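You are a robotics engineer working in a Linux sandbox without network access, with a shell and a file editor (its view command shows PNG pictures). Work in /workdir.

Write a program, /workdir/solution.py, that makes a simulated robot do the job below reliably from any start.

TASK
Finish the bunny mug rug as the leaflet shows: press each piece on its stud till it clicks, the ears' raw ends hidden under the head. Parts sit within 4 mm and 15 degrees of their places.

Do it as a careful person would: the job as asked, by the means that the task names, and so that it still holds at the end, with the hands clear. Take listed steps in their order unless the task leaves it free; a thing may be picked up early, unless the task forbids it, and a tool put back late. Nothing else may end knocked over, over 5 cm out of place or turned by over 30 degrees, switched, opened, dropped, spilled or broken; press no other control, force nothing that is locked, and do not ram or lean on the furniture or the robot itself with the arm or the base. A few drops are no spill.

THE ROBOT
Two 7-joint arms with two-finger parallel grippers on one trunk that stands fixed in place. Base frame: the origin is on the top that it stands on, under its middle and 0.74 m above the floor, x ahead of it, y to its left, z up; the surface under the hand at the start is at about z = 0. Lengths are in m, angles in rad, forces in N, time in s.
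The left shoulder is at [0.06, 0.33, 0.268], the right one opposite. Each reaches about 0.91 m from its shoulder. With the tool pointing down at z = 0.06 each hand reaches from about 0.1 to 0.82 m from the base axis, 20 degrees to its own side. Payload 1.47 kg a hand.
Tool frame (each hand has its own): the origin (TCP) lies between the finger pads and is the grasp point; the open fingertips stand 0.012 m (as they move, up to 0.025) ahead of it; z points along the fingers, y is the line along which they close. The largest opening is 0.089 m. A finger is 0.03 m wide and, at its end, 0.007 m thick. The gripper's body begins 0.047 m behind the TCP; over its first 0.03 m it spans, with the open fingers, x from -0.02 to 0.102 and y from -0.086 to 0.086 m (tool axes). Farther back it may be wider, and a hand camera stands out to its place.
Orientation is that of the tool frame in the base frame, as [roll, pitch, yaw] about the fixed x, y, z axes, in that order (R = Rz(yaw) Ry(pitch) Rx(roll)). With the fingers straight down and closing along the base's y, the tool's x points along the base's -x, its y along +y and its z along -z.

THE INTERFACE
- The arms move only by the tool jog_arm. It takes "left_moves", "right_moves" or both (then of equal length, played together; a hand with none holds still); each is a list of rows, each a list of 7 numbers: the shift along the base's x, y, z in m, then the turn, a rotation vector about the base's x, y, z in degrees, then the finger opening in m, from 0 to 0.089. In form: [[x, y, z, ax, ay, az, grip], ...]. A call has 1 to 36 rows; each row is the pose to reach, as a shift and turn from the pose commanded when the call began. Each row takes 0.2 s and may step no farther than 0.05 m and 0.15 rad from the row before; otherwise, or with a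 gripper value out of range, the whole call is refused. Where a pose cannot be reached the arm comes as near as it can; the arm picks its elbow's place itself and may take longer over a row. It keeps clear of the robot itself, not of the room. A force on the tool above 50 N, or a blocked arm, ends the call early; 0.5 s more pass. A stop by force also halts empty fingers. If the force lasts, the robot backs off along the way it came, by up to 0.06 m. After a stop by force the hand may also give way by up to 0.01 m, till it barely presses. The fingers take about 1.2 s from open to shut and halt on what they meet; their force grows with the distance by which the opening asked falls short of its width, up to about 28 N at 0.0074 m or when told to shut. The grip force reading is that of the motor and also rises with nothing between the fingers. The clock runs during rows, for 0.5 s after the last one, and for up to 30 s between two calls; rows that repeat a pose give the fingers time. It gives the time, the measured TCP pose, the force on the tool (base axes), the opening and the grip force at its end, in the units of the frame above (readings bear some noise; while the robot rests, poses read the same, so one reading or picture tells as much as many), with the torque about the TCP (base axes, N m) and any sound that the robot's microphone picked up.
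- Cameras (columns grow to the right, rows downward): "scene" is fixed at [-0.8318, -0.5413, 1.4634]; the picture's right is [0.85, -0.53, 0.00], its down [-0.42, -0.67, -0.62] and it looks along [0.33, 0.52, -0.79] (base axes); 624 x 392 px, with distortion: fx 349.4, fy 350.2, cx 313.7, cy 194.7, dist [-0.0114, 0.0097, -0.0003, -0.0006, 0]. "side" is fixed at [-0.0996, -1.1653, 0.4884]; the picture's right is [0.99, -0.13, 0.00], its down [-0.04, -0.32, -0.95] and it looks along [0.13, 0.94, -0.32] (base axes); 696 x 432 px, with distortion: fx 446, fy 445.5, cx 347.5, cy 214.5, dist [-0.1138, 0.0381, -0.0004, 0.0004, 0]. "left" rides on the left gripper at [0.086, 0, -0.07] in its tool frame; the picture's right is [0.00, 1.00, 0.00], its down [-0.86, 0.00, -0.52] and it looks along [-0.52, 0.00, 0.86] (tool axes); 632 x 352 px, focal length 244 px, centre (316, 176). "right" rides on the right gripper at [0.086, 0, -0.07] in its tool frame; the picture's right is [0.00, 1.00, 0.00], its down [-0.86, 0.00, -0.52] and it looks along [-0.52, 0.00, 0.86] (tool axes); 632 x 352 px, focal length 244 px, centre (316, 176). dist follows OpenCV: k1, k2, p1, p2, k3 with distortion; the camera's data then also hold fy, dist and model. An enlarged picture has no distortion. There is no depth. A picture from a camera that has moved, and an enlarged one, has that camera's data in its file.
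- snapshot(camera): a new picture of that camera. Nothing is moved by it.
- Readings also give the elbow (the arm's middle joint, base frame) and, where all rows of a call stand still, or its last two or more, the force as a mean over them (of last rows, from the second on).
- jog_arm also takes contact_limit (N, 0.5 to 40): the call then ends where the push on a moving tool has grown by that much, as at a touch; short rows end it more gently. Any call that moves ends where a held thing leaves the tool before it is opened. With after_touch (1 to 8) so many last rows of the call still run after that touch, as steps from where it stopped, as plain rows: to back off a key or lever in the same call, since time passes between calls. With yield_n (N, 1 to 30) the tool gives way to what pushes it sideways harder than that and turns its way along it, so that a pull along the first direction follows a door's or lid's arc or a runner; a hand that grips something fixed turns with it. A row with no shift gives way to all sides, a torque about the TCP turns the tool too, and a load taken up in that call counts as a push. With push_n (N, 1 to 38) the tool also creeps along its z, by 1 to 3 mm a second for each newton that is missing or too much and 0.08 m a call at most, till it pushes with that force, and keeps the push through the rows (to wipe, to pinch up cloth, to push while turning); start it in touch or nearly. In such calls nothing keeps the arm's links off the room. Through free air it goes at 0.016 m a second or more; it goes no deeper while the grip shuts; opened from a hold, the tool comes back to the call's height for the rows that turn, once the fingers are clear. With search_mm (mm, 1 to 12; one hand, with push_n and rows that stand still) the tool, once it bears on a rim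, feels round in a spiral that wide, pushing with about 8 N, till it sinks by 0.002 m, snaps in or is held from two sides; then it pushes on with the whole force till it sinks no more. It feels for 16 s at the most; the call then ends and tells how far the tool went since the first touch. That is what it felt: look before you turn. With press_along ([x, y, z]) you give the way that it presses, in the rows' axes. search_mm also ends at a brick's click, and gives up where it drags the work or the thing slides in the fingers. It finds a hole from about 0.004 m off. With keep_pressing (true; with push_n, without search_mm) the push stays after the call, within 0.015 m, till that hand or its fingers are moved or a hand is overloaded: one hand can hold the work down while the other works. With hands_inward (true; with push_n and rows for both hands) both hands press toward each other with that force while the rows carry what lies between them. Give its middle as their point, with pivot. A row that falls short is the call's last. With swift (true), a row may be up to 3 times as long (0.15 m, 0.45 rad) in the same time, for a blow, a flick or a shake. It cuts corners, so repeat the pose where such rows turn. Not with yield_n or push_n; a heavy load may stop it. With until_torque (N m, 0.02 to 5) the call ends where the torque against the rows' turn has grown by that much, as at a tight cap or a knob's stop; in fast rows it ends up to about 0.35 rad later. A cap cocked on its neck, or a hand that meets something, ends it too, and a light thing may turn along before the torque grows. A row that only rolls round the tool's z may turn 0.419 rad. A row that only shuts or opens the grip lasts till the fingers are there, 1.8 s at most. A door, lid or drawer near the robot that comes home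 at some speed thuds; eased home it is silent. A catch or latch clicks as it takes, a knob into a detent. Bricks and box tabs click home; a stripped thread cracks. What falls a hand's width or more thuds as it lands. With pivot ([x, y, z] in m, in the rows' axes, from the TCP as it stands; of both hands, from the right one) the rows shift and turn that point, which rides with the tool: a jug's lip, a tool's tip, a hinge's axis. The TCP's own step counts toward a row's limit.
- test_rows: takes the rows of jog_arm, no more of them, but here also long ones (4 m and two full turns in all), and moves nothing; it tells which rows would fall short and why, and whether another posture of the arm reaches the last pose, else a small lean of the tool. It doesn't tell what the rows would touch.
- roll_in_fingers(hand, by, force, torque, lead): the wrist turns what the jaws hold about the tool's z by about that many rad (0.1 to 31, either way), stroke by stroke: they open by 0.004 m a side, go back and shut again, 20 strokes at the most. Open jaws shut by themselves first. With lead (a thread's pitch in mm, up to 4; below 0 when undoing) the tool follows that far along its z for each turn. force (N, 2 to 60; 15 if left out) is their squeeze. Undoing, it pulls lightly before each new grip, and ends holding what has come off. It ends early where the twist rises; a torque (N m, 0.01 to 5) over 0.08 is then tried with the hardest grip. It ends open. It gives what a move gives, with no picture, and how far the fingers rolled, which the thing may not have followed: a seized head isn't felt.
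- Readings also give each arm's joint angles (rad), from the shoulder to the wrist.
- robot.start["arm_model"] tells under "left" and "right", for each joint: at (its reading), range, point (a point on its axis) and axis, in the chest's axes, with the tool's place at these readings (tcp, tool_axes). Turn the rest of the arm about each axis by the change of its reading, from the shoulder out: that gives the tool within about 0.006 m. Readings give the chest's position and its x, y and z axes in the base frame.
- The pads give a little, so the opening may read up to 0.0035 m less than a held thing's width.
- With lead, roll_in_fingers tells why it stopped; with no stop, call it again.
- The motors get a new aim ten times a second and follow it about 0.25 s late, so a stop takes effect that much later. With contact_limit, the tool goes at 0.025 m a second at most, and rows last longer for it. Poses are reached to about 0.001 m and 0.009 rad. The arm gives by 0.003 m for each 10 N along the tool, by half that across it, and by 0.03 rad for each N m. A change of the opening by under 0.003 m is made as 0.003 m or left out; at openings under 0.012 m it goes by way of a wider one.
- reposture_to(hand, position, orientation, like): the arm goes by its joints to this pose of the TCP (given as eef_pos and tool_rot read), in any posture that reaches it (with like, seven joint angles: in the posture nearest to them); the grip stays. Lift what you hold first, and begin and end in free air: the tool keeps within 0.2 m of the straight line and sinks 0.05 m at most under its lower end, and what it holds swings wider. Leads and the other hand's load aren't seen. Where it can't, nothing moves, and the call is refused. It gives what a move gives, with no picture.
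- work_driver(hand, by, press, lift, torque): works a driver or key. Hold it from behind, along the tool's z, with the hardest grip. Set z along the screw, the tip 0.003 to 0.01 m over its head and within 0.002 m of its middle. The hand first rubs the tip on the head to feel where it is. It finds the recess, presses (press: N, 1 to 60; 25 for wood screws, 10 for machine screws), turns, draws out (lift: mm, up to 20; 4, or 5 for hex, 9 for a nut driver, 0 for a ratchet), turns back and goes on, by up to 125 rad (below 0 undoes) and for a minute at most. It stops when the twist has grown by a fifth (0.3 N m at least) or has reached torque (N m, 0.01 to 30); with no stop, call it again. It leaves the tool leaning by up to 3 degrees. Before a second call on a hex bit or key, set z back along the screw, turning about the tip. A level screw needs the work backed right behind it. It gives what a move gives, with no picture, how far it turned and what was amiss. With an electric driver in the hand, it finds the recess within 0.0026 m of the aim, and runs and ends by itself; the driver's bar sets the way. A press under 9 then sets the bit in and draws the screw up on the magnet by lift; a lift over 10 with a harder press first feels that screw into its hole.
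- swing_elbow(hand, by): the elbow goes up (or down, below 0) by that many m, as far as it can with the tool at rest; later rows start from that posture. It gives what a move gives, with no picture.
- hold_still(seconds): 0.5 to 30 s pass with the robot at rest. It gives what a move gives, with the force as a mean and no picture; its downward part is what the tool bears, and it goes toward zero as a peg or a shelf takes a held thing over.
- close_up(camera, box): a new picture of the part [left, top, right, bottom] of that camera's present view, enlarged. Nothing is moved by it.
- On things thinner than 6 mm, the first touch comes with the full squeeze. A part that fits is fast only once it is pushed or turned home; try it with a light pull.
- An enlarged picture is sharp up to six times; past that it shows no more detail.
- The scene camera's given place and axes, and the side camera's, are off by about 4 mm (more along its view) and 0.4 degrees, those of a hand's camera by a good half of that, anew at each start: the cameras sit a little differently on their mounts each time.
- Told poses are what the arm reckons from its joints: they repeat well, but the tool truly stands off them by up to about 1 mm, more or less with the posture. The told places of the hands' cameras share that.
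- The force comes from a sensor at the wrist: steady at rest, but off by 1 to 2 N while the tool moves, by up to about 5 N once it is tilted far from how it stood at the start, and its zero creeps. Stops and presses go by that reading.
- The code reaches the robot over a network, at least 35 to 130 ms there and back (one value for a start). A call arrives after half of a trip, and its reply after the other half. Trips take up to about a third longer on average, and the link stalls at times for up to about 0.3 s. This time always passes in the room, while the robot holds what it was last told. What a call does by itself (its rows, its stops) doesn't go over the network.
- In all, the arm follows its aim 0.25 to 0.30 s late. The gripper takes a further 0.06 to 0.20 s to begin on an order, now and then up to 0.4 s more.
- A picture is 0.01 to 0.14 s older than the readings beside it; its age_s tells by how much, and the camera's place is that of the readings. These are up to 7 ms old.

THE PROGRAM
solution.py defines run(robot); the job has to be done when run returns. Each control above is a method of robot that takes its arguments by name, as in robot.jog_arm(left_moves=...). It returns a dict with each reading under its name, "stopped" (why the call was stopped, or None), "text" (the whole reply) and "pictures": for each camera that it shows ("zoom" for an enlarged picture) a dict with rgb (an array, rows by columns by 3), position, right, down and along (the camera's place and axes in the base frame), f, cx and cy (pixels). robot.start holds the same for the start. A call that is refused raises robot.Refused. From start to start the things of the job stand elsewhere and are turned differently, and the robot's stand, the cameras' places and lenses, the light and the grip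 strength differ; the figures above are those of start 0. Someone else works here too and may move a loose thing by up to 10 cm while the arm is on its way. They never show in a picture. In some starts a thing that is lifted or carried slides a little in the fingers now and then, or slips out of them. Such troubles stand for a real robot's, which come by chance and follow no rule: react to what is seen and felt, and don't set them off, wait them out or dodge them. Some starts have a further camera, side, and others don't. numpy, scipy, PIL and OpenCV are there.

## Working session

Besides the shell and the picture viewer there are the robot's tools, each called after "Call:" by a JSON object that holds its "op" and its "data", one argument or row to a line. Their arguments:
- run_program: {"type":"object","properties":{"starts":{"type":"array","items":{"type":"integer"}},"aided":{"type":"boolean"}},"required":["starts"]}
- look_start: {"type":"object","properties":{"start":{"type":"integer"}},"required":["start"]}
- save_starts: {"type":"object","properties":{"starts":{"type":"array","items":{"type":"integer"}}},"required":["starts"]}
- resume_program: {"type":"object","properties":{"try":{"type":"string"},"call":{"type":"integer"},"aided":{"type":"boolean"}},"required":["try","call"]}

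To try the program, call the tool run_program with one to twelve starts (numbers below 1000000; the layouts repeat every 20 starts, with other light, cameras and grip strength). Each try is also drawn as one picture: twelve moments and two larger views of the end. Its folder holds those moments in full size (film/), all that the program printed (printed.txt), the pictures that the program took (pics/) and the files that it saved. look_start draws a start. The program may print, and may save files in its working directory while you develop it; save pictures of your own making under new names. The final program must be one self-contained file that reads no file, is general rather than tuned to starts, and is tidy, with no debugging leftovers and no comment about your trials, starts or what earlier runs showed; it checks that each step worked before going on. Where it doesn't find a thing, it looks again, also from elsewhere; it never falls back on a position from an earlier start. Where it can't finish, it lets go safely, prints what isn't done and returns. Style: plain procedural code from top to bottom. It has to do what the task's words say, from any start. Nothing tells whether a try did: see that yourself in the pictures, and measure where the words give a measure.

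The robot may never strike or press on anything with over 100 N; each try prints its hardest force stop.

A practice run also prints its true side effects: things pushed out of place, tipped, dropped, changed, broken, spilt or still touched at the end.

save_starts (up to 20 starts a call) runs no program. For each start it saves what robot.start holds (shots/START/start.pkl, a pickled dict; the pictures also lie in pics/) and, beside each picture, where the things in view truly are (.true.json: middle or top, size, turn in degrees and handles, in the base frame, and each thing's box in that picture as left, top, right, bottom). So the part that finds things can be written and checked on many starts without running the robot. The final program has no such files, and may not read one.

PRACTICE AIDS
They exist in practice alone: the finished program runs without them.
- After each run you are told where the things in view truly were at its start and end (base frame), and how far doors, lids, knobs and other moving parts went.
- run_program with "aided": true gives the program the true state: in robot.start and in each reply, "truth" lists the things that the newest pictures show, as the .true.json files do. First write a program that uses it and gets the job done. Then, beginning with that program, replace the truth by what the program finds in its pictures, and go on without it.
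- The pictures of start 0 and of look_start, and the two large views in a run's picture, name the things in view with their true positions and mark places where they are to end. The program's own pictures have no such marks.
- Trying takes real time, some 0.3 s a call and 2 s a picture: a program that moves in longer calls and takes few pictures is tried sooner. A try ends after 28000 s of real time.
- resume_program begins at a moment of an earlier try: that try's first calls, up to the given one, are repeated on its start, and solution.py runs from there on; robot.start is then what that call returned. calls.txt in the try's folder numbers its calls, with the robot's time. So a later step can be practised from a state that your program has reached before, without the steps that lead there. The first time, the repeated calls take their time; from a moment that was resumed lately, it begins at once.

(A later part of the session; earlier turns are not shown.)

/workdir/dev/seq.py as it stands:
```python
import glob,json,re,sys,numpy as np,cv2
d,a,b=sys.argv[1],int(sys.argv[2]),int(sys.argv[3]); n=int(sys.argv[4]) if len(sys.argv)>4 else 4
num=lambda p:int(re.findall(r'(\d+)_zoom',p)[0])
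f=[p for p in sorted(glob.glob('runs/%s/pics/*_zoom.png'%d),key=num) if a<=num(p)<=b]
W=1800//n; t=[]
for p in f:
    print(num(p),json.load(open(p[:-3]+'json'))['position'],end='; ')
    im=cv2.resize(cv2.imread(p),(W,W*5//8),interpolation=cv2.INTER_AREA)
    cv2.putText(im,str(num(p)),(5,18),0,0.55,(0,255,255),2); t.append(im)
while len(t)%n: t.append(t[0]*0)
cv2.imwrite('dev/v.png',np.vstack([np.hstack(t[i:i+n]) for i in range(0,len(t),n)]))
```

View /workdir/dev/v.png

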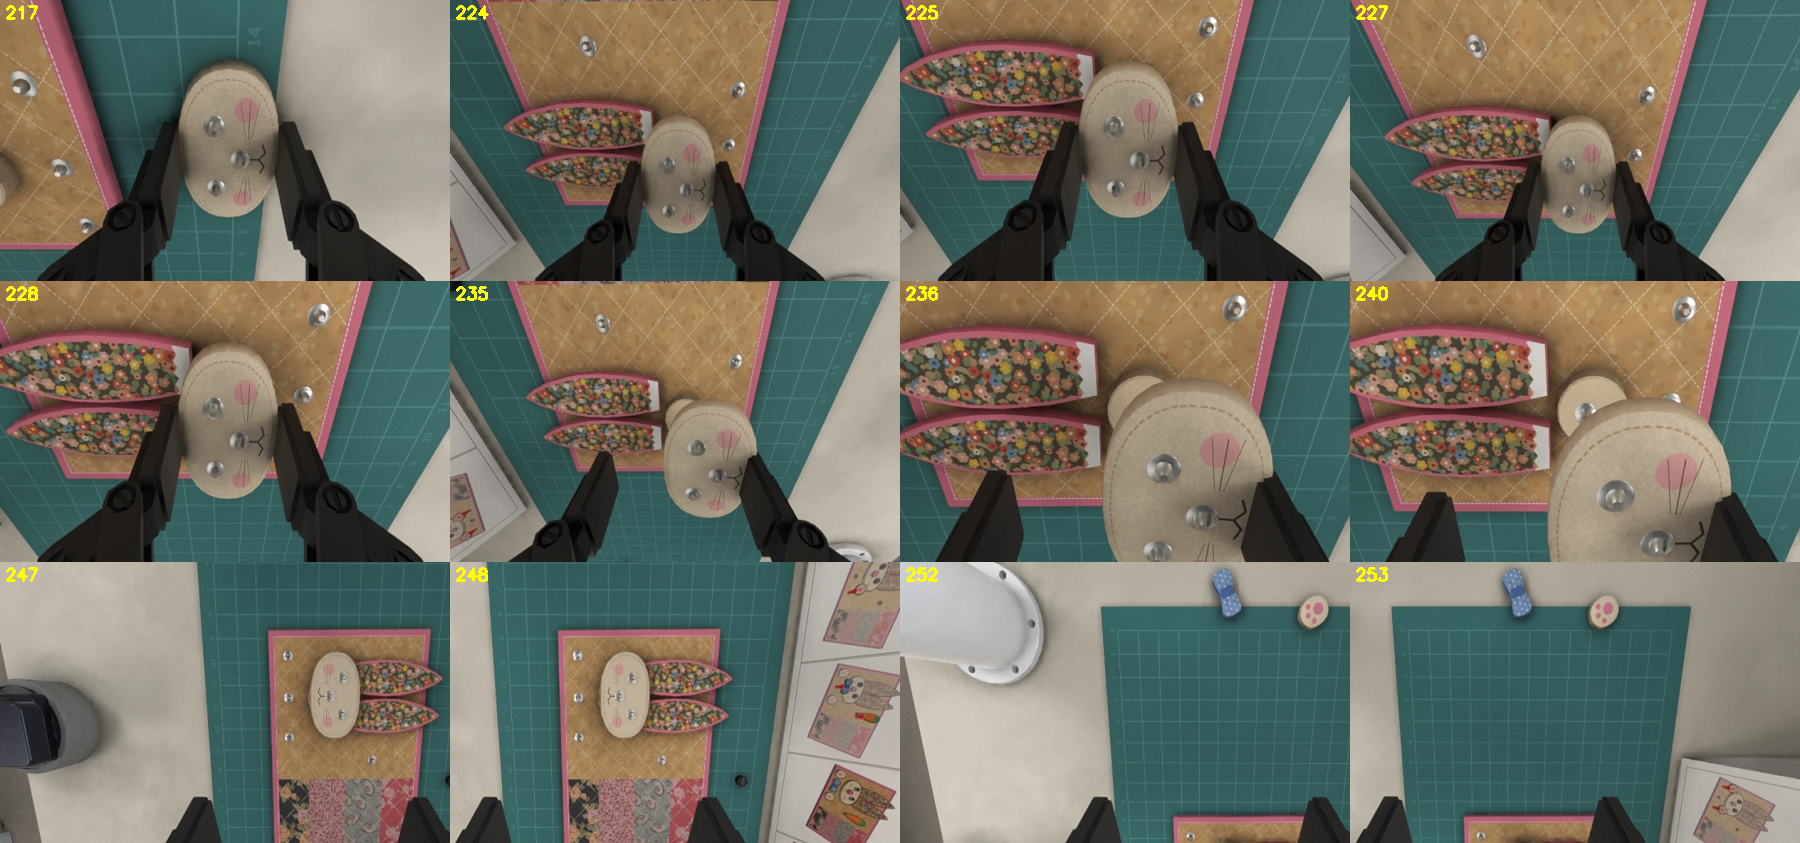

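```bash
cd /workdir && python - <<'EOF'
import glob,json,re,numpy as np
num=lambda p:int(re.findall(r'(\d+)_zoom',p)[0])
for d in sorted(glob.glob('runs/03[78]_start*')):
    f=sorted(glob.glob(d+'/pics/*_zoom.json'),key=num)
    low=[num(p) for p in f if json.load(open(p))['position'][2]<0.112]
    print(d[-3:],len(low),low)
EOF
python dev/seq.py 038_start313 270 450 8 >/dev/null
```

```text
300 11 [78, 162, 224, 246, 287, 339, 372, 404, 483, 538, 572]
301 15 [89, 111, 143, 164, 248, 285, 305, 342, 374, 422, 446, 483, 537, 577, 612]
302 11 [160, 201, 244, 286, 310, 359, 416, 439, 479, 513, 563]
303 10 [75, 113, 151, 190, 225, 260, 294, 348, 382, 455]
304 10 [74, 169, 204, 240, 264, 298, 330, 365, 400, 454]
305 12 [93, 132, 166, 227, 248, 302, 335, 416, 449, 484, 535, 577]
306 14 [78, 137, 167, 202, 243, 280, 317, 355, 381, 472, 526, 548, 589, 628]
307 13 [74, 113, 138, 174, 212, 245, 279, 333, 349, 404, 456, 496, 530]
308 11 [78, 139, 182, 203, 245, 277, 311, 348, 399, 456, 513]
309 12 [75, 104, 142, 203, 247, 274, 324, 356, 415, 456, 477, 514]
310 11 [95, 154, 190, 243, 278, 312, 365, 402, 437, 479, 518]
311 11 [82, 105, 143, 200, 259, 293, 323, 371, 412, 446, 481]
312 13 [73, 95, 133, 155, 228, 251, 293, 327, 376, 413, 468, 503, 542]
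313 19 [77, 93, 115, 148, 184, 207, 222, 256, 294, 395, 426, 446, 533, 564, 616, 644, 696, 734, 757]
314 12 [93, 133, 193, 230, 251, 287, 321, 351, 391, 441, 481, 506]
315 10 [95, 134, 170, 207, 252, 301, 339, 374, 410, 446]
316 14 [78, 143, 185, 221, 255, 287, 320, 341, 382, 408, 475, 505, 545, 565]
317 14 [72, 128, 191, 217, 365, 383, 423, 457, 490, 546, 569, 624, 658, 713]
318 10 [80, 119, 157, 209, 232, 285, 323, 359, 416, 481]
319 10 [83, 122, 223, 259, 293, 317, 355, 395, 430, 469]
```

View /workdir/dev/v.png

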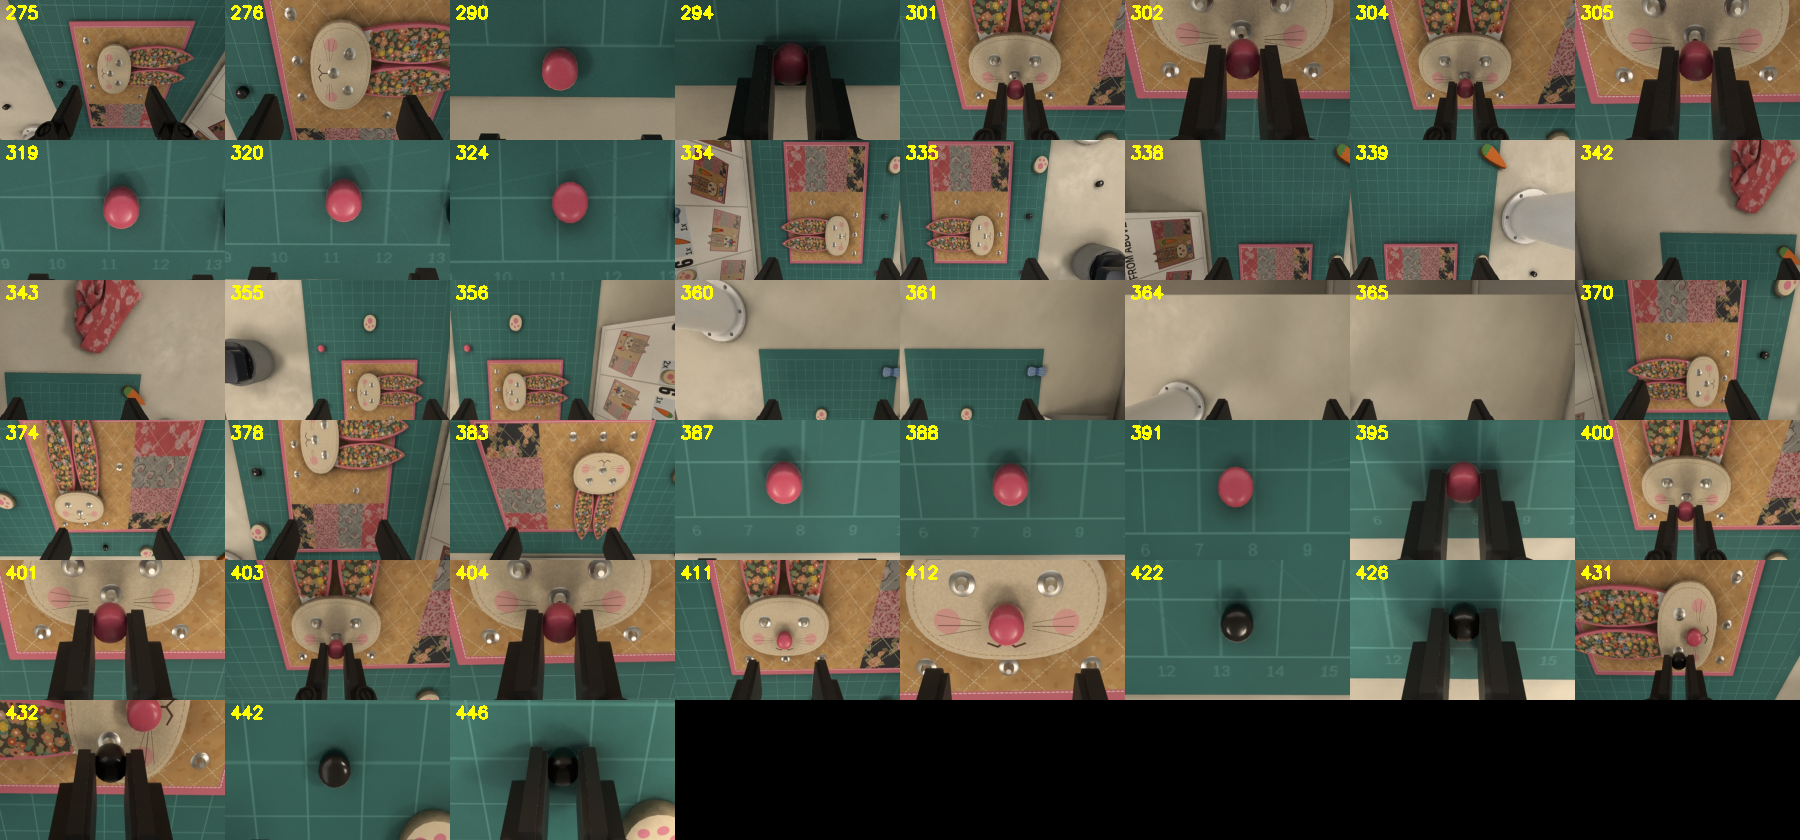

